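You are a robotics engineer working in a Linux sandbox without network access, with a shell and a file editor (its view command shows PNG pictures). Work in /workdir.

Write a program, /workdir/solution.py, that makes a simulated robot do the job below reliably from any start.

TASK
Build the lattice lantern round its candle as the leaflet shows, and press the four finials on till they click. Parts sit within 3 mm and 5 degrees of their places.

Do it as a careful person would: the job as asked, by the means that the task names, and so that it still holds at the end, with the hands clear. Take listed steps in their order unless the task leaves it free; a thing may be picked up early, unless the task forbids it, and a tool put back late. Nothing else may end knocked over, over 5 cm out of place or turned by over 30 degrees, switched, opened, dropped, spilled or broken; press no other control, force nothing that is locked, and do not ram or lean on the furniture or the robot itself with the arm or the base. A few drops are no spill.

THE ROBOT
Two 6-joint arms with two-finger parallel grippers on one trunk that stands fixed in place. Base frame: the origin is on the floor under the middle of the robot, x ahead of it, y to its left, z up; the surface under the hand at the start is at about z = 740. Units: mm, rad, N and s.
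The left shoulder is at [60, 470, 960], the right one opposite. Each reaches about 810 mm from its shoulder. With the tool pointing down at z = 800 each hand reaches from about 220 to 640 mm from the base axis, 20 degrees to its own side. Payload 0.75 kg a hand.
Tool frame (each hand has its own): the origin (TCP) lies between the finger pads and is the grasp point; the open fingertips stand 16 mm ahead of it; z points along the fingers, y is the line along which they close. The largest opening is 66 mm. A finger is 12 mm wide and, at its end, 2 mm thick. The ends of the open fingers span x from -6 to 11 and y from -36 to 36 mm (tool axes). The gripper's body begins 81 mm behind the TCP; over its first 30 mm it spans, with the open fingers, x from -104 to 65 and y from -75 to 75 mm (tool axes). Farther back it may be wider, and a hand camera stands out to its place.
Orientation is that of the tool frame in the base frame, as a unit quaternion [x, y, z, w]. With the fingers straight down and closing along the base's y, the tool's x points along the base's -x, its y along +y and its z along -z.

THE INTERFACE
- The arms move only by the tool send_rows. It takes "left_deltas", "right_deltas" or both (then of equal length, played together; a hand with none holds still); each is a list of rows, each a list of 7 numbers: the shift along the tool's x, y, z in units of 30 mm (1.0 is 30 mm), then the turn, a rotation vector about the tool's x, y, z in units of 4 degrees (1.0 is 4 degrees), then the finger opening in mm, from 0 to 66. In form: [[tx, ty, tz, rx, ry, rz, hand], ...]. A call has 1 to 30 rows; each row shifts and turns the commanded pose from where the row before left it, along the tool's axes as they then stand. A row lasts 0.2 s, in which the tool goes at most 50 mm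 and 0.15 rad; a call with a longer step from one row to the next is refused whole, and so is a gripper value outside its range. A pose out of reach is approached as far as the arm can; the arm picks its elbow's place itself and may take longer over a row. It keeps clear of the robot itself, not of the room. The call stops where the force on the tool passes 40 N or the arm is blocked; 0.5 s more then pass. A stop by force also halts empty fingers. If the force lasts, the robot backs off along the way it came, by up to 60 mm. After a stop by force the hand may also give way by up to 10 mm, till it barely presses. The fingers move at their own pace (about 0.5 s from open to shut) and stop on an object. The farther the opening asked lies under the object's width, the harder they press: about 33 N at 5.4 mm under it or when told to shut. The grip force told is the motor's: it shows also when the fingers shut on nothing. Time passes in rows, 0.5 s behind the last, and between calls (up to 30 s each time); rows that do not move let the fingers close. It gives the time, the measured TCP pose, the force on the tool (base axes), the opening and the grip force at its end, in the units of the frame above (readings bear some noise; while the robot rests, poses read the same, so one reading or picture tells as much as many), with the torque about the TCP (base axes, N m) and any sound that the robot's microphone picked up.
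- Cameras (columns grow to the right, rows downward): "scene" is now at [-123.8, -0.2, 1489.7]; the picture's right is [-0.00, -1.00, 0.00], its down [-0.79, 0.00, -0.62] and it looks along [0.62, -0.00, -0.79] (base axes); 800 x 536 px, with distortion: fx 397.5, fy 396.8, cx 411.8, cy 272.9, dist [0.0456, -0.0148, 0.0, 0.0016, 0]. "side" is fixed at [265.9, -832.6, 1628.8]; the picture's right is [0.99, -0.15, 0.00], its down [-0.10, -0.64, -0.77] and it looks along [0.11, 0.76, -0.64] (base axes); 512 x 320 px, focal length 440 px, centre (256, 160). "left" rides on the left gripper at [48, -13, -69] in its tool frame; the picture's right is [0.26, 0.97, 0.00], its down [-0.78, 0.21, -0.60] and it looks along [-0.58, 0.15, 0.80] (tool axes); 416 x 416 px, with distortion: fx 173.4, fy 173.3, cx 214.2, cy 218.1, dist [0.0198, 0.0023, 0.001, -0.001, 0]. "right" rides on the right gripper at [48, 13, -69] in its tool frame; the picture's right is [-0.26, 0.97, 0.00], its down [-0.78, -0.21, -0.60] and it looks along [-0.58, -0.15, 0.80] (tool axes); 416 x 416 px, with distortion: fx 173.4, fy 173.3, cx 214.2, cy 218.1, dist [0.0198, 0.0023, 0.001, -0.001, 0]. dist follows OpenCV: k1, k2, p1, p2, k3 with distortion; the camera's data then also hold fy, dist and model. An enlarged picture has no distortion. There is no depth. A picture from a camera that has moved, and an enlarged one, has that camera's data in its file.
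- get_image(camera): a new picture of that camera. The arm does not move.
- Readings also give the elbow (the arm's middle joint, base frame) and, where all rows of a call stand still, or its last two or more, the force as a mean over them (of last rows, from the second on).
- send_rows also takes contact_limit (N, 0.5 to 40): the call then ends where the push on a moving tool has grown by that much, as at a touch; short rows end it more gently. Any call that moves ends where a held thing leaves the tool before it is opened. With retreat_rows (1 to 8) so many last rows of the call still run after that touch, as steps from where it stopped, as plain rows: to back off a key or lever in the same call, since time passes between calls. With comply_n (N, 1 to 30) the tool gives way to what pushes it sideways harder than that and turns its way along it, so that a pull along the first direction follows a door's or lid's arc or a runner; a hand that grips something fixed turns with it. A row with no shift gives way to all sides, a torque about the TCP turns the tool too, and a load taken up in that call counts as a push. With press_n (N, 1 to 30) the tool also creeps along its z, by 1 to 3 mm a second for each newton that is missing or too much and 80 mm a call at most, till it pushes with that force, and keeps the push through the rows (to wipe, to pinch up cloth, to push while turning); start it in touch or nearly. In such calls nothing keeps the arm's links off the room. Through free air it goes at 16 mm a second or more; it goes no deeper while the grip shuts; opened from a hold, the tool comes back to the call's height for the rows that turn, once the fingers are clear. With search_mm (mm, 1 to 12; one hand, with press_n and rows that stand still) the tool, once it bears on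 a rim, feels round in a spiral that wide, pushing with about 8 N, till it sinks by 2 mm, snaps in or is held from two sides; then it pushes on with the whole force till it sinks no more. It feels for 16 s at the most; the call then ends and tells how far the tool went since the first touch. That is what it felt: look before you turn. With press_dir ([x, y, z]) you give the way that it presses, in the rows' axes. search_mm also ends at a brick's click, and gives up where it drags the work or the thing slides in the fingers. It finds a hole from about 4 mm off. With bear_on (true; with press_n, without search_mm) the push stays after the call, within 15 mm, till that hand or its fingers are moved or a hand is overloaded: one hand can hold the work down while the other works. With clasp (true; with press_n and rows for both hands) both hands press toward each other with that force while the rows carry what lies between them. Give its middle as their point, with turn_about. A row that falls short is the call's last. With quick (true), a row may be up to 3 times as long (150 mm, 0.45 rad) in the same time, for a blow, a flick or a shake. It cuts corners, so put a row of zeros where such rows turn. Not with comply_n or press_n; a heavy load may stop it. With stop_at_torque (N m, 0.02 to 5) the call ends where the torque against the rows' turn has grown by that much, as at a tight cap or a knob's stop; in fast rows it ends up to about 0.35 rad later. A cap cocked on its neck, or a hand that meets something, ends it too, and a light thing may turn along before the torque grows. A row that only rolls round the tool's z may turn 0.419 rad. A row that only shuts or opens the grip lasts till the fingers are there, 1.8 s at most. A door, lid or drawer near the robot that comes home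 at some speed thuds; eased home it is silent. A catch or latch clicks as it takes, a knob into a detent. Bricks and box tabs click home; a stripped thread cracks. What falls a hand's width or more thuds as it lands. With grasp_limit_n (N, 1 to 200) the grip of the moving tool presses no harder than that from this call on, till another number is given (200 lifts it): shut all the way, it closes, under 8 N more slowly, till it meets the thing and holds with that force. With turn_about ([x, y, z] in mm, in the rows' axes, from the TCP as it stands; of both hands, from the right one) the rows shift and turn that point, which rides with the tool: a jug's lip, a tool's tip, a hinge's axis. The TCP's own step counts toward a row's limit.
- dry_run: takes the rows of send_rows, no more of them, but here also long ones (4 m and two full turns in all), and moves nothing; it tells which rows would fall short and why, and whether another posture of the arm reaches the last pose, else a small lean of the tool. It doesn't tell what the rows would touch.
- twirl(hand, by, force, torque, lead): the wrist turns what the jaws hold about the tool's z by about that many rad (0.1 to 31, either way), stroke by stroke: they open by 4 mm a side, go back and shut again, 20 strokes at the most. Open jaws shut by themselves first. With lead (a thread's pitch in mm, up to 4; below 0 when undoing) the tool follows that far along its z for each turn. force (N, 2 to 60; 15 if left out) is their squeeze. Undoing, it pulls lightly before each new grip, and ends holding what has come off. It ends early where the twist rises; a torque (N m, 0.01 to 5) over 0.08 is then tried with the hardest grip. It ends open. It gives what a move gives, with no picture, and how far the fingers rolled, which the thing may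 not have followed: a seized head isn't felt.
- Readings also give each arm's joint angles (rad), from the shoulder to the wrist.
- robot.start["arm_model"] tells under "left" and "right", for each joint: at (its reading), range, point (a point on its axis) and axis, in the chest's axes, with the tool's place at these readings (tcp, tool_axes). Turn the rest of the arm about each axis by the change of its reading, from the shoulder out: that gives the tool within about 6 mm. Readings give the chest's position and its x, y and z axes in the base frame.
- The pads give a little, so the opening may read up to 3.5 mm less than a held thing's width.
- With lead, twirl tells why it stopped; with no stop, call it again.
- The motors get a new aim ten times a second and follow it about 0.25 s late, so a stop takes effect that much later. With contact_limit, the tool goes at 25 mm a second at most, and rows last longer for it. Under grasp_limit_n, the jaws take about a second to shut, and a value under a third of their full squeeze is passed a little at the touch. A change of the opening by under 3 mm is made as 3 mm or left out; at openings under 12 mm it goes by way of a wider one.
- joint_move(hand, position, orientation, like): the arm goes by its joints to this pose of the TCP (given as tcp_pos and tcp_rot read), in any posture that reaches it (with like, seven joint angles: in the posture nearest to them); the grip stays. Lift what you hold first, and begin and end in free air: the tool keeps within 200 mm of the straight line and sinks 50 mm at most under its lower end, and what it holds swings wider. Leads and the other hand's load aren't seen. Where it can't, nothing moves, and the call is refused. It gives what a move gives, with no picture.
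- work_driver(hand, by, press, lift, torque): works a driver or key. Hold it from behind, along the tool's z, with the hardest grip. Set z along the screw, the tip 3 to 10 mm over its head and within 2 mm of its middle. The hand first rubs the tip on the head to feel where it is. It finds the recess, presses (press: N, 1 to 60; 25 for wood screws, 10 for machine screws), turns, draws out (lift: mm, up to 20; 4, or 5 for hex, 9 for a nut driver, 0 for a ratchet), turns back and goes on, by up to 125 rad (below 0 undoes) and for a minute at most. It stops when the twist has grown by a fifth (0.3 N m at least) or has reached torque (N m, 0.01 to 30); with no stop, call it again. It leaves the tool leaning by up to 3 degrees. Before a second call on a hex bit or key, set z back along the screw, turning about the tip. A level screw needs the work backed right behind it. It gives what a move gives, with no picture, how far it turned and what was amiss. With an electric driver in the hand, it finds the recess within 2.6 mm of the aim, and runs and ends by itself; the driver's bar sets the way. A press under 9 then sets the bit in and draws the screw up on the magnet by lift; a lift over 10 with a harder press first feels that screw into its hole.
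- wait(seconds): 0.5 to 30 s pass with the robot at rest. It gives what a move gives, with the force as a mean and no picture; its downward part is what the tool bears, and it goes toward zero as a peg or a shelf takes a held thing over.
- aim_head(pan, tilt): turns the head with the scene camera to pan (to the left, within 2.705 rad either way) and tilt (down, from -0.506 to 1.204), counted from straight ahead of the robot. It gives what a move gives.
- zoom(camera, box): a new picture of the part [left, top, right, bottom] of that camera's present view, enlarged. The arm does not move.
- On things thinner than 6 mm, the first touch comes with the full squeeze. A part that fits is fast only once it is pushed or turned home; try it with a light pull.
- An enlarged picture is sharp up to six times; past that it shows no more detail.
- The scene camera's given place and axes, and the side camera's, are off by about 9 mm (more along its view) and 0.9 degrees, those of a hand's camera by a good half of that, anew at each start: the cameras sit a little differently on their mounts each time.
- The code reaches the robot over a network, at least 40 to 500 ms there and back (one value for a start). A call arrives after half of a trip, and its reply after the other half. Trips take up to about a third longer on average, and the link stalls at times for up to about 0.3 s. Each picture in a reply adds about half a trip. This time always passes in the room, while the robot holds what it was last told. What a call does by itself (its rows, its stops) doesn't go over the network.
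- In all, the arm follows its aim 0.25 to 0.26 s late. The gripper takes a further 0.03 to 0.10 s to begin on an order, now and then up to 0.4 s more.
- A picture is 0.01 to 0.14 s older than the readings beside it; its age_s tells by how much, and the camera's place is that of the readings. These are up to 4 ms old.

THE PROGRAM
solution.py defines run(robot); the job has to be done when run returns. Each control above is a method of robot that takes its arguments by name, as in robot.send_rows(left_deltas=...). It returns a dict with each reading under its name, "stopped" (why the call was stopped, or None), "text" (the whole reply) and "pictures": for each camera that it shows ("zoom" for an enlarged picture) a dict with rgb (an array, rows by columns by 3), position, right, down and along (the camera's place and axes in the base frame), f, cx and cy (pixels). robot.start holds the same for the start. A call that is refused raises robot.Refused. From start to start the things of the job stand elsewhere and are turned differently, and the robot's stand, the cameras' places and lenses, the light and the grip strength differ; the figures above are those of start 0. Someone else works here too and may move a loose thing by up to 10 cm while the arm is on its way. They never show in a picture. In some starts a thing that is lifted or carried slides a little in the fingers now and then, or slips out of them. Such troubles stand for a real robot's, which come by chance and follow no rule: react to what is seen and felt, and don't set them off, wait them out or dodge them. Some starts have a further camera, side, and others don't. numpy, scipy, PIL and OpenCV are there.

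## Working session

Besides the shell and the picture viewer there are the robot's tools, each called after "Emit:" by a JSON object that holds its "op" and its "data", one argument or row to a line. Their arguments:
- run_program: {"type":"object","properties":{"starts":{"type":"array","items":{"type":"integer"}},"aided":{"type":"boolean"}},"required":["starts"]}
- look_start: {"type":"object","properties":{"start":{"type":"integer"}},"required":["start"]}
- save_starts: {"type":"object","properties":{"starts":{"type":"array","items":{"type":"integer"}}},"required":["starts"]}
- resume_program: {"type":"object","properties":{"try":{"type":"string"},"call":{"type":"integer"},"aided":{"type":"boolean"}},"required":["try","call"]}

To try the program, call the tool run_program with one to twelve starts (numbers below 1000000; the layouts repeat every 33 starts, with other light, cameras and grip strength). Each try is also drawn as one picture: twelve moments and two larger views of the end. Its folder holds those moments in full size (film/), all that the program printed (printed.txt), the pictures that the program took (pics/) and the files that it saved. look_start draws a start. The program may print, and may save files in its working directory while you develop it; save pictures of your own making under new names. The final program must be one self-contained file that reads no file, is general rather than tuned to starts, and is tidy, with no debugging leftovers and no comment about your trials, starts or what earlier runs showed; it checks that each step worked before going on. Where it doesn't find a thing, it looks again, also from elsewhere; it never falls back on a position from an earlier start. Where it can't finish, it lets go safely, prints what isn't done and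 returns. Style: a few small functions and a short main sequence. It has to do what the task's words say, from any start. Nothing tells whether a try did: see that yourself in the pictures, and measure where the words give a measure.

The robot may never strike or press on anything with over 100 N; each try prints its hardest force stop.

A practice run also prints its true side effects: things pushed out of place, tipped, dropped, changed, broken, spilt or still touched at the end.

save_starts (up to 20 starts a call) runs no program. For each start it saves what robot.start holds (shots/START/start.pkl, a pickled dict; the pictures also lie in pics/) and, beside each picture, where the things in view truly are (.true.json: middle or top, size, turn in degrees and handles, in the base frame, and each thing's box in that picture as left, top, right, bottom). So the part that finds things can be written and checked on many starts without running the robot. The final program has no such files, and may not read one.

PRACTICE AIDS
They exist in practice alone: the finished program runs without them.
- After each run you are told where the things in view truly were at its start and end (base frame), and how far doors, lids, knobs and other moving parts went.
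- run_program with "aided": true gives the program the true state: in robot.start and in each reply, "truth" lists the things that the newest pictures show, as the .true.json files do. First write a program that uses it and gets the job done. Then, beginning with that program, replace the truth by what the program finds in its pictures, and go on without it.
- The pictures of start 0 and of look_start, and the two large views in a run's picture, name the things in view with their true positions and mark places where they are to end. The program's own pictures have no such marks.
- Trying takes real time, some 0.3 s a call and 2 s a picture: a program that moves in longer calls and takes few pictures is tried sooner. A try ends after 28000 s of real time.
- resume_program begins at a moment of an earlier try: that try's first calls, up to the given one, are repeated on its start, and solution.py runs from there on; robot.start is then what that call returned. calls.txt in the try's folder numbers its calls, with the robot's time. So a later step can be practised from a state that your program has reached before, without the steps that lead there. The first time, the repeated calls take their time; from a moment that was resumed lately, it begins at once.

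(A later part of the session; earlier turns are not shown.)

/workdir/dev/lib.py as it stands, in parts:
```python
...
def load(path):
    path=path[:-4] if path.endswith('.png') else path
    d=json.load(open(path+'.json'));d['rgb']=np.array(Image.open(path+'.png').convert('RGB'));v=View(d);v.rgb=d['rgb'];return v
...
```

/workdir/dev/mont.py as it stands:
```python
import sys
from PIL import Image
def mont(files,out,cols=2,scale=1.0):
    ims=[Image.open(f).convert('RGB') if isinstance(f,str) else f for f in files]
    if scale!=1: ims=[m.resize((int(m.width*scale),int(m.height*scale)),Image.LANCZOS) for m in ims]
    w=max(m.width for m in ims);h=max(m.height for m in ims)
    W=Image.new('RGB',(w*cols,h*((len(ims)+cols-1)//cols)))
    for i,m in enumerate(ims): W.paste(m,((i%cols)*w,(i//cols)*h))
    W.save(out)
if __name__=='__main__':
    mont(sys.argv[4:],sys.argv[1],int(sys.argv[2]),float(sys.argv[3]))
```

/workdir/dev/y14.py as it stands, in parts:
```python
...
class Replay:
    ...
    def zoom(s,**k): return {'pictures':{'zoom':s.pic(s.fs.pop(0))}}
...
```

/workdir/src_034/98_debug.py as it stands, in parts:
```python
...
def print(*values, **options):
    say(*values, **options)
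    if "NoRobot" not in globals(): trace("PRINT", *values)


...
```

Emit:
{"op": "run_program", "data": {
  "starts": [224,225,226,227,228,229,230,231,232,233,234,235]
}}

```text
start 224: the program ran to its end; ended at 2731 s after 1116 calls; force stops 0; side effects: none; picture: runs/034_start224/film.png
truly, at the start (base frame, mm): lantern base middle [551.0, -31.0, 754.0], turned 91.0 degrees; brass candle socket middle [345.0, -227.0, 751.0], turned 96.0 degrees; battery candle middle [400.0, 22.0, 774.0], turned -119.0 degrees; grooved post middle [441.0, 95.0, 830.0], turned -90.0 degrees; grooved post middle [497.0, 95.0, 830.0], turned -90.0 degrees; grooved post middle [553.0, 95.0, 830.0], turned -90.0 degrees; grooved post middle [609.0, 95.0, 830.0], turned -90.0 degrees; lattice pane middle [444.0, -230.0, 810.0], turned -90.0 degrees; lattice pane middle [498.0, -230.0, 810.0], turned -90.0 degrees; lattice pane middle [552.0, -230.0, 810.0], turned -90.0 degrees; lattice pane middle [606.0, -230.0, 810.0], turned -90.0 degrees; crown frame middle [637.0, 247.0, 753.0], turned 34.0 degrees; lattice grille middle [416.0, 218.0, 757.0], turned -141.0 degrees; finial middle [576.0, -326.0, 749.0], turned -168.0 degrees; finial middle [636.0, -306.0, 749.0], turned 55.0 degrees; finial middle [432.0, -136.0, 749.0], turned 121.0 degrees
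truly, at the end (base frame, mm): lantern base middle [384.0, -88.0, 754.0], turned 90.0 degrees; brass candle socket middle [383.0, -88.0, 773.0], turned 47.0 degrees; battery candle middle [384.0, -88.0, 800.0], turned -103.0 degrees; grooved post middle [330.0, -142.0, 832.0], turned 0.0 degrees; grooved post middle [438.0, -142.0, 832.0], turned 90.0 degrees; grooved post middle [329.0, -34.0, 832.0], turned -90.0 degrees; grooved post middle [437.0, -34.0, 832.0], turned -180.0 degrees; lattice pane middle [384.0, -142.0, 826.0], turned 0.0 degrees; lattice pane middle [437.0, -88.0, 826.0], turned 90.0 degrees; lattice pane middle [329.0, -88.0, 826.0], turned -90.0 degrees; lattice pane middle [383.0, -34.0, 826.0], turned -180.0 degrees; crown frame middle [384.0, -87.0, 899.0], turned 0.0 degrees; lattice grille middle [384.0, -87.0, 916.0], turned -90.0 degrees; finial middle [330.0, -142.0, 919.0], turned -61.0 degrees; finial middle [329.0, -34.0, 919.0], turned -170.0 degrees; finial middle [438.0, -142.0, 919.0], turned 148.0 degrees
The lantern is built.

start 225: the program ran to its end; ended at 3023 s after 1256 calls; force stops 0; side effects: none; picture: runs/034_start225/film.png
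truly, at the start (base frame, mm): lantern base middle [481.0, -7.0, 754.0], turned 102.0 degrees; brass candle socket middle [317.0, 210.0, 751.0], turned -113.0 degrees; battery candle middle [288.0, 108.0, 774.0], turned 49.0 degrees; grooved post middle [391.0, 145.0, 830.0], turned -90.0 degrees; grooved post middle [447.0, 145.0, 830.0], turned -90.0 degrees; grooved post middle [503.0, 145.0, 830.0], turned -90.0 degrees; grooved post middle [559.0, 145.0, 830.0], turned -90.0 degrees; lattice pane middle [394.0, -180.0, 810.0], turned -90.0 degrees; lattice pane middle [448.0, -180.0, 810.0], turned -90.0 degrees; lattice pane middle [502.0, -180.0, 810.0], turned -90.0 degrees; lattice pane middle [556.0, -180.0, 810.0], turned -90.0 degrees; crown frame middle [574.0, 253.0, 754.0], turned 172.0 degrees; lattice grille middle [420.0, 274.0, 758.0], turned -113.0 degrees; finial middle [475.0, -312.0, 749.0], turned -118.0 degrees; finial middle [644.0, -216.0, 749.0], turned -25.0 degrees; finial middle [298.0, -203.0, 749.0], turned 46.0 degrees
truly, at the end (base frame, mm): lantern base middle [336.0, -20.0, 754.0], turned 100.0 degrees; brass candle socket middle [337.0, -20.0, 773.0], turned 95.0 degrees; battery candle middle [337.0, -21.0, 800.0], turned 167.0 degrees; grooved post middle [399.0, -63.0, 832.0], turned 100.0 degrees; grooved post middle [293.0, -82.0, 832.0], turned 10.0 degrees; grooved post middle [273.0, 24.0, 832.0], turned -80.0 degrees; grooved post middle [380.0, 43.0, 832.0], turned -170.0 degrees; lattice pane middle [345.0, -73.0, 826.0], turned 10.0 degrees; lattice pane middle [326.0, 34.0, 826.0], turned -170.0 degrees; lattice pane middle [283.0, -29.0, 826.0], turned -80.0 degrees; lattice pane middle [389.0, -10.0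, 826.0], turned -80.0 degrees; crown frame middle [336.0, -19.0, 899.0], turned 100.0 degrees; lattice grille middle [336.0, -19.0, 916.0], turned -170.0 degrees; finial middle [273.0, 24.0, 919.0], turned -65.0 degrees; finial middle [293.0, -82.0, 919.0], turned -55.0 degrees; finial middle [399.0, -63.0, 919.0], turned -62.0 degrees
Handling the socket: the socket is not where it was.
Handling the socket: the socket is not where it was.
Handling the candle: the candle is not where it was.
Handling the pane: the pane does not go right home.
Handling the crown: the left hand is held back.
Handling the crown: the crown is not where it was.
Handling the finial: the finial is not where it was.
Handling the finial: the finial is not where it was.
Handling the grille: the grille is not where it was.
Handling the grille: the grille is not where it was.
Handling the grille: the grille is not where it was.
Handling the grille: the grille is not where it was.
Handling the grille: the grille is not where it was.
Handling the grille: the grille is not where it was.
Handling the grille: the grille is not where it was.
The lantern is built.

start 226: the program ran to its end; ended at 2565 s after 952 calls; force stops 0; side effects: none; picture: runs/034_start226/film.png
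truly, at the start (base frame, mm): lantern base middle [512.0, 10.0, 754.0], turned 75.0 degrees; brass candle socket middle [357.0, -42.0, 751.0], turned 80.0 degrees; battery candle middle [333.0, 47.0, 774.0], turned 15.0 degrees; grooved post middle [391.0, 145.0, 830.0], turned -90.0 degrees; grooved post middle [447.0, 145.0, 830.0], turned -90.0 degrees; grooved post middle [503.0, 145.0, 830.0], turned -90.0 degrees; grooved post middle [559.0, 145.0, 830.0], turned -90.0 degrees; lattice pane middle [394.0, -180.0, 810.0], turned -90.0 degrees; lattice pane middle [448.0, -180.0, 810.0], turned -90.0 degrees; lattice pane middle [502.0, -180.0, 810.0], turned -90.0 degrees; lattice pane middle [556.0, -180.0, 810.0], turned -90.0 degrees; crown frame middle [545.0, 303.0, 755.0], turned 115.0 degrees; lattice grille middle [365.0, 293.0, 757.0], turned 9.0 degrees; finial middle [284.0, -119.0, 749.0], turned 90.0 degrees; finial middle [588.0, -285.0, 749.0], turned -9.0 degrees; finial middle [401.0, -279.0, 749.0], turned -154.0 degrees
truly, at the end (base frame, mm): lantern base middle [335.0, -15.0, 754.0], turned 105.0 degrees; brass candle socket middle [335.0, -15.0, 773.0], turned 139.0 degrees; battery candle middle [335.0, -16.0, 800.0], turned -45.0 degrees; grooved post middle [401.0, -53.0, 832.0], turned 105.0 degrees; grooved post middle [296.0, -81.0, 832.0], turned 15.0 degrees; grooved post middle [269.0, 23.0, 832.0], turned -75.0 degrees; grooved post middle [373.0, 51.0, 832.0], turned -165.0 degrees; lattice pane middle [387.0, -1.0, 826.0], turned -75.0 degrees; lattice pane middle [283.0, -29.0, 826.0], turned 105.0 degrees; lattice pane middle [349.0, -68.0, 826.0], turned -165.0 degrees; lattice pane middle [321.0, 37.0, 826.0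], turned -165.0 degrees; crown frame middle [335.0, -15.0, 899.0], turned 15.0 degrees; lattice grille middle [335.0, -14.0, 916.0], turned -165.0 degrees; finial middle [296.0, -81.0, 919.0], turned -107.0 degrees; finial middle [373.0, 51.0, 919.0], turned -53.0 degrees; finial middle [401.0, -53.0, 919.0], turned -76.0 degrees
Handling the pane: the pane does not go right home.
The lantern is built.

start 227: the program ran to its end; ended at 2892 s after 1146 calls; force stops 0; side effects: none; picture: runs/034_start227/film.png
truly, at the start (base frame, mm): lantern base middle [482.0, -34.0, 754.0], turned 6.0 degrees; brass candle socket middle [314.0, -249.0, 751.0], turned 135.0 degrees; battery candle middle [617.0, 7.0, 774.0], turned 166.0 degrees; grooved post middle [391.0, 95.0, 830.0], turned -90.0 degrees; grooved post middle [447.0, 95.0, 830.0], turned -90.0 degrees; grooved post middle [503.0, 95.0, 830.0], turned -90.0 degrees; grooved post middle [559.0, 95.0, 830.0], turned -90.0 degrees; lattice pane middle [394.0, -230.0, 810.0], turned -90.0 degrees; lattice pane middle [448.0, -230.0, 810.0], turned -90.0 degrees; lattice pane middle [502.0, -230.0, 810.0], turned -90.0 degrees; lattice pane middle [556.0, -230.0, 810.0], turned -90.0 degrees; crown frame middle [463.0, 223.0, 755.0], turned -6.0 degrees; lattice grille middle [326.0, -31.0, 757.0], turned -177.0 degrees; finial middle [371.0, -126.0, 749.0], turned 146.0 degrees; finial middle [308.0, -164.0, 749.0], turned 5.0 degrees; finial middle [307.0, -355.0, 749.0], turned 144.0 degrees
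truly, at the end (base frame, mm): lantern base middle [331.0, -88.0, 754.0], turned 0.0 degrees; brass candle socket middle [331.0, -88.0, 773.0], turned -60.0 degrees; battery candle middle [331.0, -87.0, 800.0], turned 106.0 degrees; grooved post middle [386.0, -142.0, 832.0], turned 90.0 degrees; grooved post middle [278.0, -142.0, 832.0], turned 0.0 degrees; grooved post middle [277.0, -34.0, 832.0], turned -88.0 degrees; grooved post middle [385.0, -34.0, 832.0], turned -180.0 degrees; lattice pane middle [332.0, -142.0, 826.0], turned 0.0 degrees; lattice pane middle [385.0, -88.0, 826.0], turned 90.0 degrees; lattice pane middle [331.0, -34.0, 826.0], turned 0.0 degrees; lattice pane middle [277.0, -89.0, 826.0], turned -90.0 degrees; crown frame middle [332.0, -88.0, 899.0], turned 1.0 degrees; lattice grille middle [332.0, -88.0, 917.0], turned 92.0 degrees; finial middle [277.0, -34.0, 919.0], turned -46.0 degrees; finial middle [385.0, -34.0, 919.0], turned 147.0 degrees; finial middle [386.0, -142.0, 919.0], turned -60.0 degrees
Handling the finial: the finial is not where it was.
Handling the grille: the grille and its place cannot be seen.
The lantern is built.

start 228: the program ran to its end; ended at 2846 s after 1035 calls; force stops 0; side effects: none; picture: runs/034_start228/film.png
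truly, at the start (base frame, mm): lantern base middle [527.0, 16.0, 754.0], turned -180.0 degrees; brass candle socket middle [393.0, -14.0, 751.0], turned -125.0 degrees; battery candle middle [304.0, -311.0, 774.0], turned 177.0 degrees; grooved post middle [391.0, 145.0, 830.0], turned -90.0 degrees; grooved post middle [447.0, 145.0, 830.0], turned -90.0 degrees; grooved post middle [503.0, 145.0, 830.0], turned -90.0 degrees; grooved post middle [559.0, 145.0, 830.0], turned -90.0 degrees; lattice pane middle [394.0, -180.0, 810.0], turned -90.0 degrees; lattice pane middle [448.0, -180.0, 810.0], turned -90.0 degrees; lattice pane middle [502.0, -180.0, 810.0], turned -90.0 degrees; lattice pane middle [556.0, -180.0, 810.0], turned -90.0 degrees; crown frame middle [501.0, 251.0, 755.0], turned 88.0 degrees; lattice grille middle [295.0, 64.0, 757.0], turned 11.0 degrees; finial middle [630.0, -85.0, 749.0], turned 150.0 degrees; finial middle [326.0, -52.0, 749.0], turned 167.0 degrees; finial middle [618.0, -182.0, 749.0], turned -134.0 degrees
truly, at the end (base frame, mm): lantern base middle [330.0, -20.0, 754.0], turned -166.0 degrees; brass candle socket middle [329.0, -20.0, 773.0], turned -110.0 degrees; battery candle middle [329.0, -21.0, 800.0], turned -4.0 degrees; grooved post middle [396.0, -58.0, 832.0], turned 104.0 degrees; grooved post middle [291.0, -86.0, 832.0], turned 13.0 degrees; grooved post middle [369.0, 46.0, 832.0], turned -165.0 degrees; grooved post middle [264.0, 19.0, 832.0], turned -76.0 degrees; lattice pane middle [343.0, -72.0, 826.0], turned 14.0 degrees; lattice pane middle [382.0, -6.0, 826.0], turned -75.0 degrees; lattice pane middle [278.0, -34.0, 826.0], turned -76.0 degrees; lattice pane middle [317.0, 32.0, 826.0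], turned -165.0 degrees; crown frame middle [330.0, -20.0, 899.0], turned 104.0 degrees; lattice grille middle [344.0, 258.0, 758.0], turned 90.0 degrees; finial middle [660.0, -46.0, 749.0], turned -21.0 degrees; finial middle [396.0, -58.0, 919.0], turned 11.0 degrees; finial middle [264.0, 19.0, 919.0], turned -176.0 degrees
Handling the base: stopped in row 21 (left hand): the held thing left the tool; the commanded pose is now the measured one.
Handling the finial: the finial is not where it was.
Handling the finial: the fingers did not close on the finial.
Stopped: no hand can move the finial. Not done: finial, grille.

start 229: the program ran to its end; ended at 2588 s after 1028 calls; force stops 0; side effects: none; picture: runs/034_start229/film.png
truly, at the start (base frame, mm): lantern base middle [520.0, -65.0, 754.0], turned 88.0 degrees; brass candle socket middle [306.0, -228.0, 751.0], turned -6.0 degrees; battery candle middle [372.0, -140.0, 774.0], turned -105.0 degrees; grooved post middle [391.0, 45.0, 830.0], turned -90.0 degrees; grooved post middle [447.0, 45.0, 830.0], turned -90.0 degrees; grooved post middle [503.0, 45.0, 830.0], turned -90.0 degrees; grooved post middle [559.0, 45.0, 830.0], turned -90.0 degrees; lattice pane middle [394.0, -280.0, 810.0], turned -90.0 degrees; lattice pane middle [448.0, -280.0, 810.0], turned -90.0 degrees; lattice pane middle [502.0, -280.0, 810.0], turned -90.0 degrees; lattice pane middle [556.0, -280.0, 810.0], turned -90.0 degrees; crown frame middle [499.0, 212.0, 755.0], turned 174.0 degrees; lattice grille middle [339.0, 190.0, 757.0], turned -97.0 degrees; finial middle [511.0, -424.0, 749.0], turned 103.0 degrees; finial middle [309.0, -365.0, 749.0], turned -140.0 degrees; finial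 middle [383.0, -414.0, 749.0], turned 166.0 degrees
truly, at the end (base frame, mm): lantern base middle [353.0, -101.0, 754.0], turned 90.0 degrees; brass candle socket middle [354.0, -101.0, 773.0], turned -66.0 degrees; battery candle middle [353.0, -102.0, 800.0], turned 66.0 degrees; grooved post middle [408.0, -155.0, 832.0], turned 90.0 degrees; grooved post middle [299.0, -155.0, 832.0], turned 1.0 degrees; grooved post middle [299.0, -47.0, 832.0], turned -90.0 degrees; grooved post middle [408.0, -47.0, 832.0], turned -179.0 degrees; lattice pane middle [408.0, -101.0, 826.0], turned -90.0 degrees; lattice pane middle [354.0, -47.0, 826.0], turned 180.0 degrees; lattice pane middle [300.0, -101.0, 826.0], turned -90.0 degrees; lattice pane middle [353.0, -155.0, 826.0], turned 179.0 degrees; crown frame middle [354.0, -101.0, 899.0], turned 90.0 degrees; lattice grille middle [354.0, -101.0, 917.0], turned 0.0 degrees; finial middle [299.0, -155.0, 919.0], turned 180.0 degrees; finial middle [299.0, -47.0, 919.0], turned -179.0 degrees; finial middle [408.0, -155.0, 919.0], turned -88.0 degrees
Handling the candle: the candle is not where it was.
Handling the crown: the crown and its place cannot be seen.
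Handling the grille: the grille is not where it was.
Handling the grille: the grille is not where it was.
The lantern is built.

start 230: the program ran to its end; ended at 2488 s after 1031 calls; force stops 0; side effects: none; picture: runs/034_start230/film.png
truly, at the start (base frame, mm): lantern base middle [542.0, -10.0, 754.0], turned -100.0 degrees; brass candle socket middle [345.0, 230.0, 751.0], turned 46.0 degrees; battery candle middle [332.0, 77.0, 774.0], turned 160.0 degrees; grooved post middle [391.0, 145.0, 830.0], turned -90.0 degrees; grooved post middle [447.0, 145.0, 830.0], turned -90.0 degrees; grooved post middle [503.0, 145.0, 830.0], turned -90.0 degrees; grooved post middle [559.0, 145.0, 830.0], turned -90.0 degrees; lattice pane middle [394.0, -180.0, 810.0], turned -90.0 degrees; lattice pane middle [448.0, -180.0, 810.0], turned -90.0 degrees; lattice pane middle [502.0, -180.0, 810.0], turned -90.0 degrees; lattice pane middle [556.0, -180.0, 810.0], turned -90.0 degrees; crown frame middle [636.0, 300.0, 752.0], turned 6.0 degrees; lattice grille middle [358.0, 346.0, 758.0], turned -139.0 degrees; finial middle [618.0, -168.0, 749.0], turned 48.0 degrees; finial middle [683.0, -258.0, 749.0], turned 131.0 degrees; finial middle [383.0, -312.0, 749.0], turned -15.0 degrees
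truly, at the end (base frame, mm): lantern base middle [329.0, -19.0, 754.0], turned -75.0 degrees; brass candle socket middle [329.0, -19.0, 773.0], turned 106.0 degrees; battery candle middle [330.0, -20.0, 800.0], turned 100.0 degrees; grooved post middle [396.0, -57.0, 832.0], turned 105.0 degrees; grooved post middle [291.0, -85.0, 832.0], turned 15.0 degrees; grooved post middle [263.0, 19.0, 832.0], turned -76.0 degrees; grooved post middle [367.0, 48.0, 832.0], turned -164.0 degrees; lattice pane middle [381.0, -5.0, 826.0], turned 105.0 degrees; lattice pane middle [277.0, -33.0, 826.0], turned 105.0 degrees; lattice pane middle [343.0, -71.0, 826.0], turned -165.0 degrees; lattice pane middle [315.0, 33.0, 826.0], turned -165.0 degrees; crown frame middle [329.0, -19.0, 899.0], turned -75.0 degrees; lattice grille middle [329.0, -19.0, 916.0], turned -75.0 degrees; finial middle [367.0, 48.0, 919.0], turned 168.0 degrees; finial middle [263.0, 19.0, 919.0], turned -140.0 degrees; finial middle [291.0, -85.0, 919.0], turned -163.0 degrees
The lantern is built.

start 231: the program ran to its end; ended at 2774 s after 1031 calls; force stops 0; side effects: none; picture: runs/034_start231/film.png
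truly, at the start (base frame, mm): lantern base middle [576.0, 92.0, 754.0], turned -99.0 degrees; brass candle socket middle [409.0, 171.0, 751.0], turned 29.0 degrees; battery candle middle [364.0, -32.0, 774.0], turned 42.0 degrees; grooved post middle [441.0, 245.0, 830.0], turned -90.0 degrees; grooved post middle [497.0, 245.0, 830.0], turned -90.0 degrees; grooved post middle [553.0, 245.0, 830.0], turned -90.0 degrees; grooved post middle [609.0, 245.0, 830.0], turned -90.0 degrees; lattice pane middle [444.0, -80.0, 810.0], turned -90.0 degrees; lattice pane middle [498.0, -80.0, 810.0], turned -90.0 degrees; lattice pane middle [552.0, -80.0, 810.0], turned -90.0 degrees; lattice pane middle [606.0, -80.0, 810.0], turned -90.0 degrees; crown frame middle [580.0, 390.0, 755.0], turned -158.0 degrees; lattice grille middle [353.0, 380.0, 757.0], turned -102.0 degrees; finial middle [458.0, -222.0, 749.0], turned -135.0 degrees; finial middle [380.0, 56.0, 749.0], turned 72.0 degrees; finial middle [433.0, 20.0, 749.0], turned 81.0 degrees
truly, at the end (base frame, mm): lantern base middle [404.0, 65.0, 754.0], turned -75.0 degrees; brass candle socket middle [404.0, 66.0, 773.0], turned -126.0 degrees; battery candle middle [404.0, 66.0, 800.0], turned -33.0 degrees; grooved post middle [470.0, 27.0, 832.0], turned 105.0 degrees; grooved post middle [443.0, 131.0, 832.0], turned -165.0 degrees; grooved post middle [365.0, -1.0, 832.0], turned 15.0 degrees; grooved post middle [338.0, 104.0, 832.0], turned -75.0 degrees; lattice pane middle [456.0, 79.0, 826.0], turned -75.0 degrees; lattice pane middle [417.0, 13.0, 826.0], turned -165.0 degrees; lattice pane middle [351.0, 51.0, 826.0], turned -75.0 degrees; lattice pane middle [390.0, 117.0, 826.0], turned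 15.0 degrees; crown frame middle [404.0, 65.0, 899.0], turned 105.0 degrees; lattice grille middle [405.0, 65.0, 917.0], turned -75.0 degrees; finial middle [470.0, 27.0, 919.0], turned -165.0 degrees; finial middle [338.0, 104.0, 919.0], turned -172.0 degrees; finial middle [443.0, 131.0, 919.0], turned -78.0 degrees
Handling the finial: the finial is not where it was.
Handling the base: stopped in row 19 (left hand): the held thing left the tool; the commanded pose is now the measured one.
The lantern is built.

start 232: the program ran to its end; ended at 2354 s after 908 calls; force stops 0; side effects: none; picture: runs/034_start232/film.png
truly, at the start (base frame, mm): lantern base middle [519.0, 15.0, 754.0], turned 96.0 degrees; brass candle socket middle [375.0, 61.0, 751.0], turned 75.0 degrees; battery candle middle [309.0, -65.0, 774.0], turned 107.0 degrees; grooved post middle [391.0, 145.0, 830.0], turned -90.0 degrees; grooved post middle [447.0, 145.0, 830.0], turned -90.0 degrees; grooved post middle [503.0, 145.0, 830.0], turned -90.0 degrees; grooved post middle [559.0, 145.0, 830.0], turned -90.0 degrees; lattice pane middle [394.0, -180.0, 810.0], turned -90.0 degrees; lattice pane middle [448.0, -180.0, 810.0], turned -90.0 degrees; lattice pane middle [502.0, -180.0, 810.0], turned -90.0 degrees; lattice pane middle [556.0, -180.0, 810.0], turned -90.0 degrees; crown frame middle [527.0, 335.0, 753.0], turned -179.0 degrees; lattice grille middle [342.0, 255.0, 757.0], turned -37.0 degrees; finial middle [570.0, -286.0, 749.0], turned -154.0 degrees; finial middle [328.0, -179.0, 749.0], turned 16.0 degrees; finial middle [421.0, -340.0, 749.0], turned 66.0 degrees
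truly, at the end (base frame, mm): lantern base middle [336.0, -17.0, 754.0], turned 104.0 degrees; brass candle socket middle [336.0, -18.0, 773.0], turned 76.0 degrees; battery candle middle [336.0, -18.0, 800.0], turned 167.0 degrees; grooved post middle [401.0, -56.0, 832.0], turned 104.0 degrees; grooved post middle [297.0, -83.0, 832.0], turned 14.0 degrees; grooved post middle [270.0, 22.0, 832.0], turned -76.0 degrees; grooved post middle [375.0, 48.0, 832.0], turned -167.0 degrees; lattice pane middle [349.0, -70.0, 826.0], turned 14.0 degrees; lattice pane middle [322.0, 35.0, 826.0], turned -166.0 degrees; lattice pane middle [283.0, -30.0, 826.0], turned -76.0 degrees; lattice pane middle [388.0, -4.0, 826.0], turned -76.0 degrees; crown frame middle [336.0, -17.0, 899.0], turned 14.0 degrees; lattice grille middle [336.0, -17.0, 916.0], turned -166.0 degrees; finial middle [375.0, 48.0, 919.0], turned -91.0 degrees; finial middle [401.0, -56.0, 919.0], turned -51.0 degrees; finial middle [297.0, -83.0, 919.0], turned -74.0 degrees
The lantern is built.

start 233: the program ran to its end; ended at 2695 s after 962 calls; force stops 0; side effects: none; picture: runs/034_start233/film.png
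truly, at the start (base frame, mm): lantern base middle [528.0, 21.0, 754.0], turned -68.0 degrees; brass candle socket middle [373.0, 16.0, 751.0], turned -178.0 degrees; battery candle middle [451.0, -322.0, 774.0], turned -122.0 degrees; grooved post middle [391.0, 145.0, 830.0], turned -90.0 degrees; grooved post middle [447.0, 145.0, 830.0], turned -90.0 degrees; grooved post middle [503.0, 145.0, 830.0], turned -90.0 degrees; grooved post middle [559.0, 145.0, 830.0], turned -90.0 degrees; lattice pane middle [394.0, -180.0, 810.0], turned -90.0 degrees; lattice pane middle [448.0, -180.0, 810.0], turned -90.0 degrees; lattice pane middle [502.0, -180.0, 810.0], turned -90.0 degrees; lattice pane middle [556.0, -180.0, 810.0], turned -90.0 degrees; crown frame middle [520.0, 328.0, 754.0], turned 30.0 degrees; lattice grille middle [310.0, 324.0, 757.0], turned 124.0 degrees; finial middle [324.0, -296.0, 749.0], turned 96.0 degrees; finial middle [300.0, -57.0, 749.0], turned 14.0 degrees; finial middle [583.0, -315.0, 749.0], turned -62.0 degrees
truly, at the end (base frame, mm): lantern base middle [336.0, -15.0, 754.0], turned -75.0 degrees; brass candle socket middle [335.0, -15.0, 773.0], turned 9.0 degrees; battery candle middle [335.0, -14.0, 800.0], turned 13.0 degrees; grooved post middle [401.0, -54.0, 832.0], turned 105.0 degrees; grooved post middle [297.0, -81.0, 832.0], turned 15.0 degrees; grooved post middle [374.0, 51.0, 832.0], turned -165.0 degrees; grooved post middle [269.0, 23.0, 832.0], turned -75.0 degrees; lattice pane middle [349.0, -67.0, 826.0], turned 15.0 degrees; lattice pane middle [388.0, -1.0, 826.0], turned -75.0 degrees; lattice pane middle [283.0, -29.0, 826.0], turned -75.0 degrees; lattice pane middle [321.0, 38.0, 826.0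], turned -165.0 degrees; crown frame middle [336.0, -15.0, 899.0], turned -165.0 degrees; lattice grille middle [336.0, -15.0, 916.0], turned -166.0 degrees; finial middle [269.0, 23.0, 919.0], turned -130.0 degrees; finial middle [401.0, -54.0, 919.0], turned -33.0 degrees; finial middle [297.0, -81.0, 919.0], turned -91.0 degrees
Handling the pane: the pane does not go right home.
The lantern is built.

start 234: the program ran to its end; ended at 2741 s after 1126 calls; force stops 0; side effects: none; picture: runs/034_start234/film.png
truly, at the start (base frame, mm): lantern base middle [589.0, -38.0, 754.0], turned 168.0 degrees; brass candle socket middle [369.0, 0.0, 751.0], turned -40.0 degrees; battery candle middle [356.0, 165.0, 774.0], turned -112.0 degrees; grooved post middle [441.0, 95.0, 830.0], turned -90.0 degrees; grooved post middle [497.0, 95.0, 830.0], turned -90.0 degrees; grooved post middle [553.0, 95.0, 830.0], turned -90.0 degrees; grooved post middle [609.0, 95.0, 830.0], turned -90.0 degrees; lattice pane middle [444.0, -230.0, 810.0], turned -90.0 degrees; lattice pane middle [498.0, -230.0, 810.0], turned -90.0 degrees; lattice pane middle [552.0, -230.0, 810.0], turned -90.0 degrees; lattice pane middle [606.0, -230.0, 810.0], turned -90.0 degrees; crown frame middle [512.0, 290.0, 752.0], turned 177.0 degrees; lattice grille middle [363.0, 281.0, 757.0], turned 44.0 degrees; finial middle [537.0, -343.0, 749.0], turned -138.0 degrees; finial middle [609.0, -306.0, 749.0], turned 76.0 degrees; finial middle [386.0, -235.0, 749.0], turned -89.0 degrees
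truly, at the end (base frame, mm): lantern base middle [380.0, -88.0, 754.0], turned 178.0 degrees; brass candle socket middle [380.0, -88.0, 773.0], turned -24.0 degrees; battery candle middle [380.0, -88.0, 800.0], turned 173.0 degrees; grooved post middle [433.0, -143.0, 832.0], turned 88.0 degrees; grooved post middle [325.0, -140.0, 832.0], turned -1.0 degrees; grooved post middle [328.0, -32.0, 832.0], turned -91.0 degrees; grooved post middle [436.0, -35.0, 832.0], turned 178.0 degrees; lattice pane middle [434.0, -89.0, 826.0], turned 88.0 degrees; lattice pane middle [326.0, -85.0, 826.0], turned 89.0 degrees; lattice pane middle [378.0, -141.0, 826.0], turned 178.0 degrees; lattice pane middle [382.0, -34.0, 826.0], turned 179.0 degrees; crown frame middle [380.0, -87.0, 899.0], turned -92.0 degrees; lattice grille middle [380.0, -86.0, 916.0], turned -92.0 degrees; finial middle [328.0, -32.0, 919.0], turned -167.0 degrees; finial middle [436.0, -35.0, 919.0], turned -171.0 degrees; finial middle [433.0, -143.0, 919.0], turned -62.0 degrees
Handling the base: the fingers did not close on the base.
The lantern is built.

start 235: the program ran to its end; ended at 2973 s after 972 calls; force stops 0; side effects: none; picture: runs/034_start235/film.png
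truly, at the start (base frame, mm): lantern base middle [558.0, -60.0, 754.0], turned 0.0 degrees; brass candle socket middle [444.0, 174.0, 751.0], turned -108.0 degrees; battery candle middle [356.0, -364.0, 774.0], turned -53.0 degrees; grooved post middle [441.0, 95.0, 830.0], turned -90.0 degrees; grooved post middle [497.0, 95.0, 830.0], turned -90.0 degrees; grooved post middle [553.0, 95.0, 830.0], turned -90.0 degrees; grooved post middle [609.0, 95.0, 830.0], turned -90.0 degrees; lattice pane middle [444.0, -230.0, 810.0], turned -90.0 degrees; lattice pane middle [498.0, -230.0, 810.0], turned -90.0 degrees; lattice pane middle [552.0, -230.0, 810.0], turned -90.0 degrees; lattice pane middle [606.0, -230.0, 810.0], turned -90.0 degrees; crown frame middle [615.0, 245.0, 754.0], turned -3.0 degrees; lattice grille middle [359.0, 270.0, 757.0], turned 89.0 degrees; finial middle [379.0, -236.0, 749.0], turned -12.0 degrees; finial middle [323.0, -104.0, 749.0], turned 108.0 degrees; finial middle [405.0, -84.0, 749.0], turned -55.0 degrees
truly, at the end (base frame, mm): lantern base middle [385.0, -89.0, 754.0], turned -1.0 degrees; brass candle socket middle [385.0, -89.0, 773.0], turned -77.0 degrees; battery candle middle [384.0, -90.0, 800.0], turned -37.0 degrees; grooved post middle [331.0, -142.0, 832.0], turned 1.0 degrees; grooved post middle [439.0, -144.0, 832.0], turned 88.0 degrees; grooved post middle [332.0, -34.0, 832.0], turned -91.0 degrees; grooved post middle [440.0, -35.0, 832.0], turned 179.0 degrees; lattice pane middle [384.0, -143.0, 826.0], turned -1.0 degrees; lattice pane middle [439.0, -89.0, 826.0], turned 89.0 degrees; lattice pane middle [331.0, -88.0, 826.0], turned -91.0 degrees; lattice pane middle [386.0, -34.0, 826.0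], turned 179.0 degrees; crown frame middle [385.0, -88.0, 899.0], turned -91.0 degrees; lattice grille middle [385.0, -88.0, 917.0], turned 179.0 degrees; finial middle [331.0, -142.0, 919.0], turned 166.0 degrees; finial middle [332.0, -34.0, 919.0], turned -174.0 degrees; finial middle [440.0, -35.0, 919.0], turned -172.0 degrees
Handling the candle: the candle is not where it was.
The lantern is built.
```

```bash
cd /workdir/runs; head -5 034_start225/calls.txt | cut -c1-200; tail -130 034_start225/calls.txt | grep -n "zoom" | grep -v scene | cut -c1-140 | head -30; ls 034_start225/pics | wc -l
```

```text
1 6.4 s send_rows
2 13.1 s send_rows
3 19.7 s send_rows
4 20.9 s aim_head
5 21.1 s get_image
7:1133 2753.2 s zoom
8:1134 2753.4 s zoom
9:1135 2754.3 s zoom
13:1139 2769.8 s zoom
14:1140 2770.0 s zoom
20:1146 2789.0 s zoom
21:1147 2789.2 s zoom
22:1148 2790.5 s zoom
25:1151 2798.2 s zoom
26:1152 2798.4 s zoom
31:1157 2809.2 s zoom
32:1158 2809.4 s zoom
33:1159 2810.6 s zoom
36:1162 2818.3 s zoom
37:1163 2818.5 s zoom
42:1168 2829.5 s zoom
43:1169 2829.7 s zoom
44:1170 2831.0 s zoom
47:1173 2839.5 s zoom
48:1174 2839.9 s zoom
53:1179 2851.8 s zoom
54:1180 2852.0 s zoom
55:1181 2853.2 s zoom
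59:1185 2868.7 s zoom
60:1186 2869.0 s zoom
61:1187 2869.4 s zoom
67:1193 2888.6 s zoom
68:1194 2888.8 s zoom
69:1195 2890.0 s zoom
72:1198 2898.0 s zoom
802
```

View /workdir/runs/034_start225/film.png

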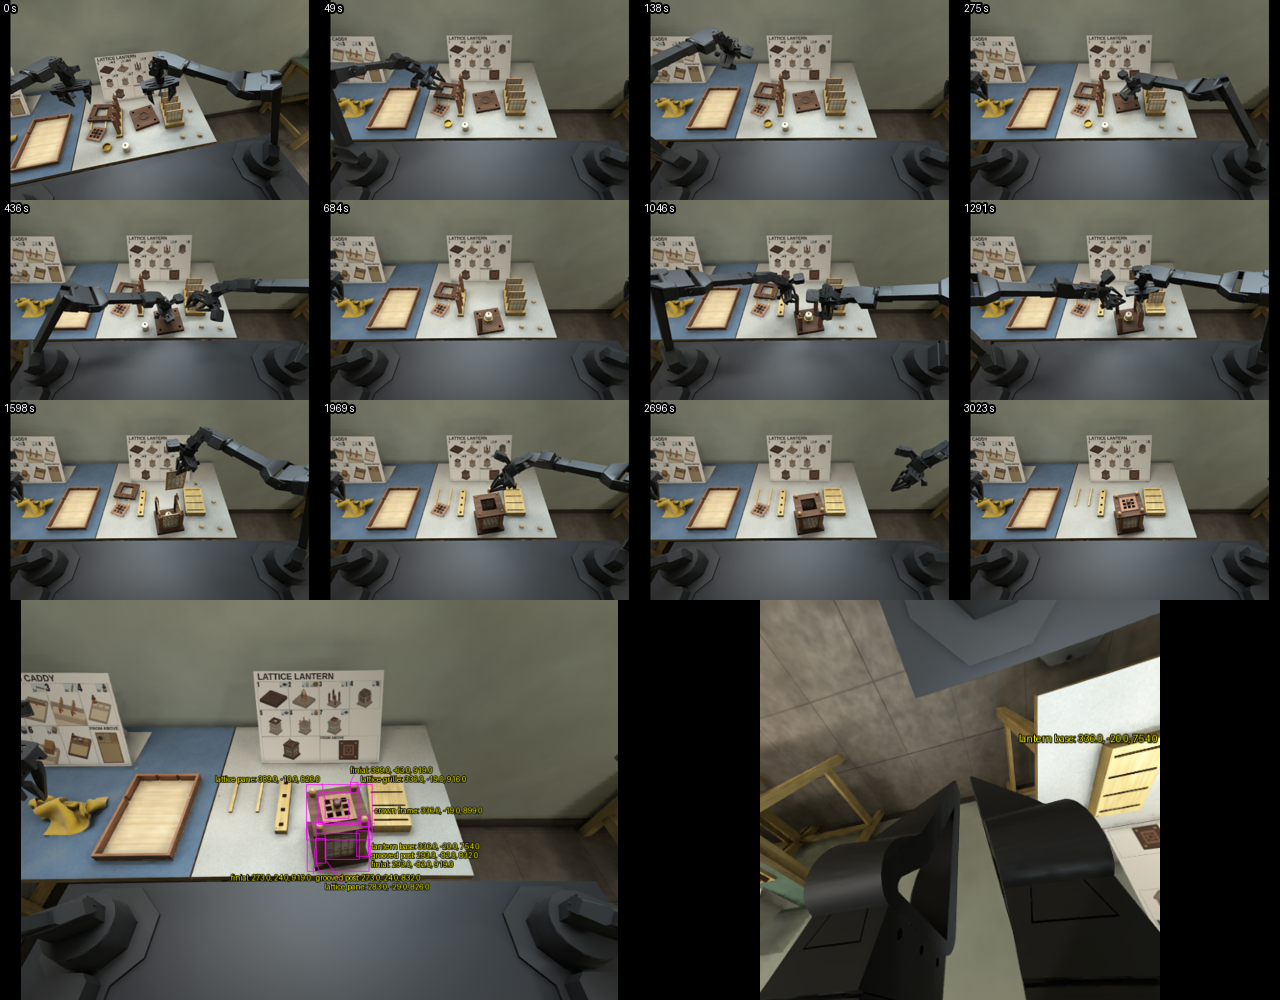

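```bash
cd /workdir; R=runs/034_start225/pics; python dev/mont.py pics/a.png 4 0.9 $R/1139_zoom.png $R/1140_zoom.png $R/1151_zoom.png $R/1162_zoom.png $R/1173_zoom.png $R/1185_zoom.png $R/1198_zoom.png $R/1210_zoom.png; ls $R | grep png | sort -n | head -42 | tr '\n' ' '; python - <<'E'
import json,glob,re
for f in sorted(glob.glob('/workdir/runs/034_start225/pics/*zoom.json'),key=lambda f:int(re.findall(r'(\d+)_z',f)[0]))[:70]:
    d=json.load(open(f))
    if d['position'][2]<1400: print(f.split('/')[-1],[round(x) for x in d['position']],[round(x,2) for x in d['along']],round(d['f']))
E
```

```text
000_left.png 000_right.png 000_scene.png 000_side.png 008_scene.png 009_zoom.png 010_zoom.png 011_zoom.png 012_zoom.png 013_zoom.png 014_zoom.png 015_zoom.png 016_zoom.png 017_zoom.png 018_zoom.png 019_zoom.png 021_zoom.png 022_zoom.png 023_zoom.png 026_zoom.png 033_zoom.png 040_zoom.png 043_zoom.png 046_zoom.png 051_zoom.png 056_zoom.png 058_zoom.png 061_zoom.png 063_zoom.png 069_zoom.png 071_zoom.png 075_zoom.png 079_zoom.png 083_zoom.png 086_zoom.png 088_zoom.png 090_zoom.png 092_zoom.png 096_zoom.png 097_zoom.png 102_zoom.png 119_zoom.png 026_zoom.json [444, 183, 1050] [0.43, -0.35, -0.83] 179
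033_zoom.json [499, 360, 916] [-0.47, -0.72, -0.51] 179
040_zoom.json [239, -52, 872] [0.9, 0.42, -0.11] 179
043_zoom.json [352, -144, 1017] [0.35, 0.28, -0.9] 179
046_zoom.json [610, 242, 993] [-0.62, 0.04, -0.78] 179
051_zoom.json [516, 303, 955] [0.19, -0.75, -0.63] 179
056_zoom.json [301, 48, 951] [0.59, -0.05, -0.81] 179
058_zoom.json [356, -16, 986] [0.12, -0.06, -0.99] 179
061_zoom.json [385, -46, 1011] [-0.09, -0.53, -0.84] 179
063_zoom.json [402, -67, 988] [-0.08, -0.38, -0.92] 179
069_zoom.json [475, -222, 1009] [0.38, 0.4, -0.83] 179
071_zoom.json [266, -53, 892] [0.89, -0.45, -0.06] 179
075_zoom.json [414, -321, 998] [-0.12, 0.34, -0.93] 179
079_zoom.json [359, -363, 898] [0.8, 0.48, -0.36] 179
083_zoom.json [518, -83, 931] [-0.44, 0.82, -0.36] 179
086_zoom.json [445, 41, 984] [-0.21, 0.29, -0.93] 179
088_zoom.json [451, -17, 1013] [-0.2, 0.04, -0.98] 179
090_zoom.json [403, 8, 1028] [-0.09, -0.06, -0.99] 179
092_zoom.json [396, -57, 1013] [-0.05, -0.25, -0.97] 179
102_zoom.json [405, -54, 869] [0.73, 0.39, -0.56] 200
123_zoom.json [274, 172, 860] [0.56, 0.49, -0.67] 503
124_zoom.json [274, 172, 860] [0.56, 0.49, -0.67] 179
125_zoom.json [274, 172, 860] [0.56, 0.49, -0.67] 776
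126_zoom.json [274, 172, 860] [0.56, 0.49, -0.67] 1040
127_zoom.json [274, 172, 860] [0.56, 0.49, -0.67] 1055
128_zoom.json [274, 172, 860] [0.56, 0.49, -0.67] 1035
140_zoom.json [368, 269, 862] [-0.43, -0.56, -0.71] 501
141_zoom.json [368, 269, 862] [-0.43, -0.56, -0.71] 179
142_zoom.json [368, 269, 862] [-0.43, -0.56, -0.71] 850
156_zoom.json [338, 143, 865] [-0.12, 0.74, -0.66] 506
170_zoom.json [342, -184, 976] [-0.52, 0.57, -0.63] 447
171_zoom.json [306, 38, 867] [0.44, -0.56, -0.7] 194
172_zoom.json [342, -184, 976] [-0.52, 0.57, -0.63] 1035
173_zoom.json [306, 38, 867] [0.44, -0.56, -0.7] 574
181_zoom.json [342, -184, 976] [-0.52, 0.58, -0.63] 447
182_zoom.json [299, 38, 840] [0.46, -0.59, -0.66] 179
198_zoom.json [234, 138, 877] [0.7, -0.23, -0.68] 486
199_zoom.json [234, 138, 877] [0.7, -0.23, -0.68] 179
200_zoom.json [234, 138, 877] [0.7, -0.23, -0.68] 669
201_zoom.json [234, 138, 877] [0.7, -0.22, -0.68] 1058Traceback (most recent call last):
  File "/workdir/dev/mont.py", line 11, in <module>
    mont(sys.argv[4:],sys.argv[1],int(sys.argv[2]),float(sys.argv[3]))
    ~~~~^^^^^^^^^^^^^^^^^^^^^^^^^^^^^^^^^^^^^^^^^^^^^^^^^^^^^^^^^^^^^^
  File "/workdir/dev/mont.py", line 4, in mont
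    ims=[Image.open(f).convert('RGB') if isinstance(f,str) else f for f in files]
         ~~~~~~~~~~^^^
    fp = builtins.open(filename, "rb")
FileNotFoundError: [Errno 2] No such file or directory: 'runs/034_start225/pics/1139_zoom.png'
```

View /workdir/pics/a.png

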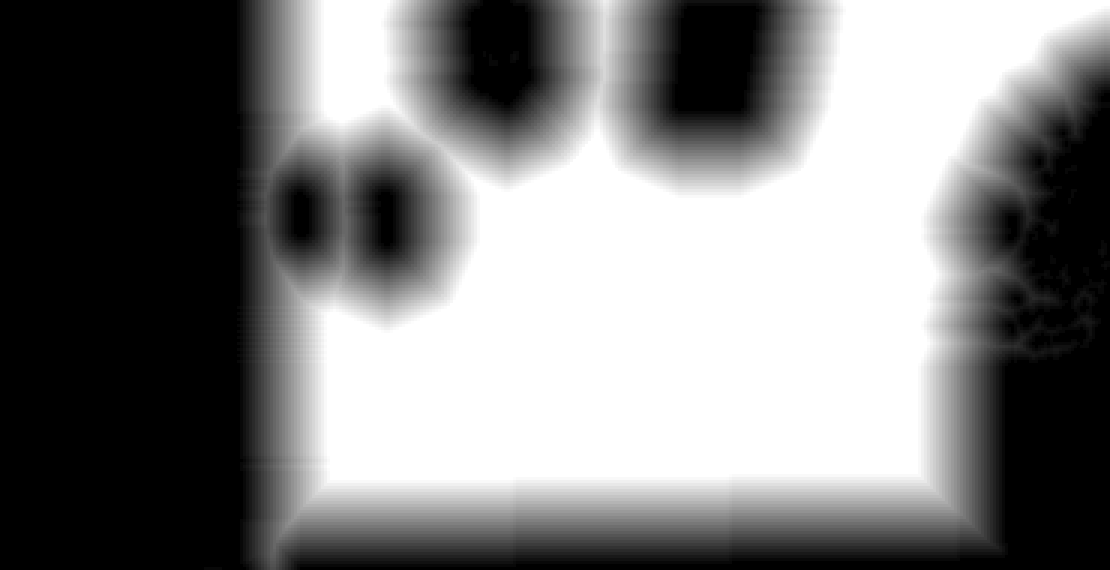

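```bash
cd /workdir; ls; cmp solution.py solution_034.py && echo same; wc -l solution.py src/*.py; ls runs | tail -15
```

```text
__pycache__
dev
pics
runs
shots
solution.py
solution_028.py
solution_032.py
solution_033.py
solution_034.py
src
src_028
src_034
start0
same
  1731 solution.py
    80 src/10_geometry.py
   100 src/20_shapes.py
    90 src/22_parts.py
   139 src/30_vision.py
   105 src/40_search.py
   254 src/45_bench.py
   208 src/50_arm.py
   151 src/60_room.py
   227 src/65_plan.py
   343 src/70_handle.py
    80 src/90_main.py
    29 src/98_debug.py
  3537 total
033_start198
033_start199
033_start202
034_start224
034_start225
034_start226
034_start227
034_start228
034_start229
034_start230
034_start231
034_start232
034_start233
034_start234
034_start235
```

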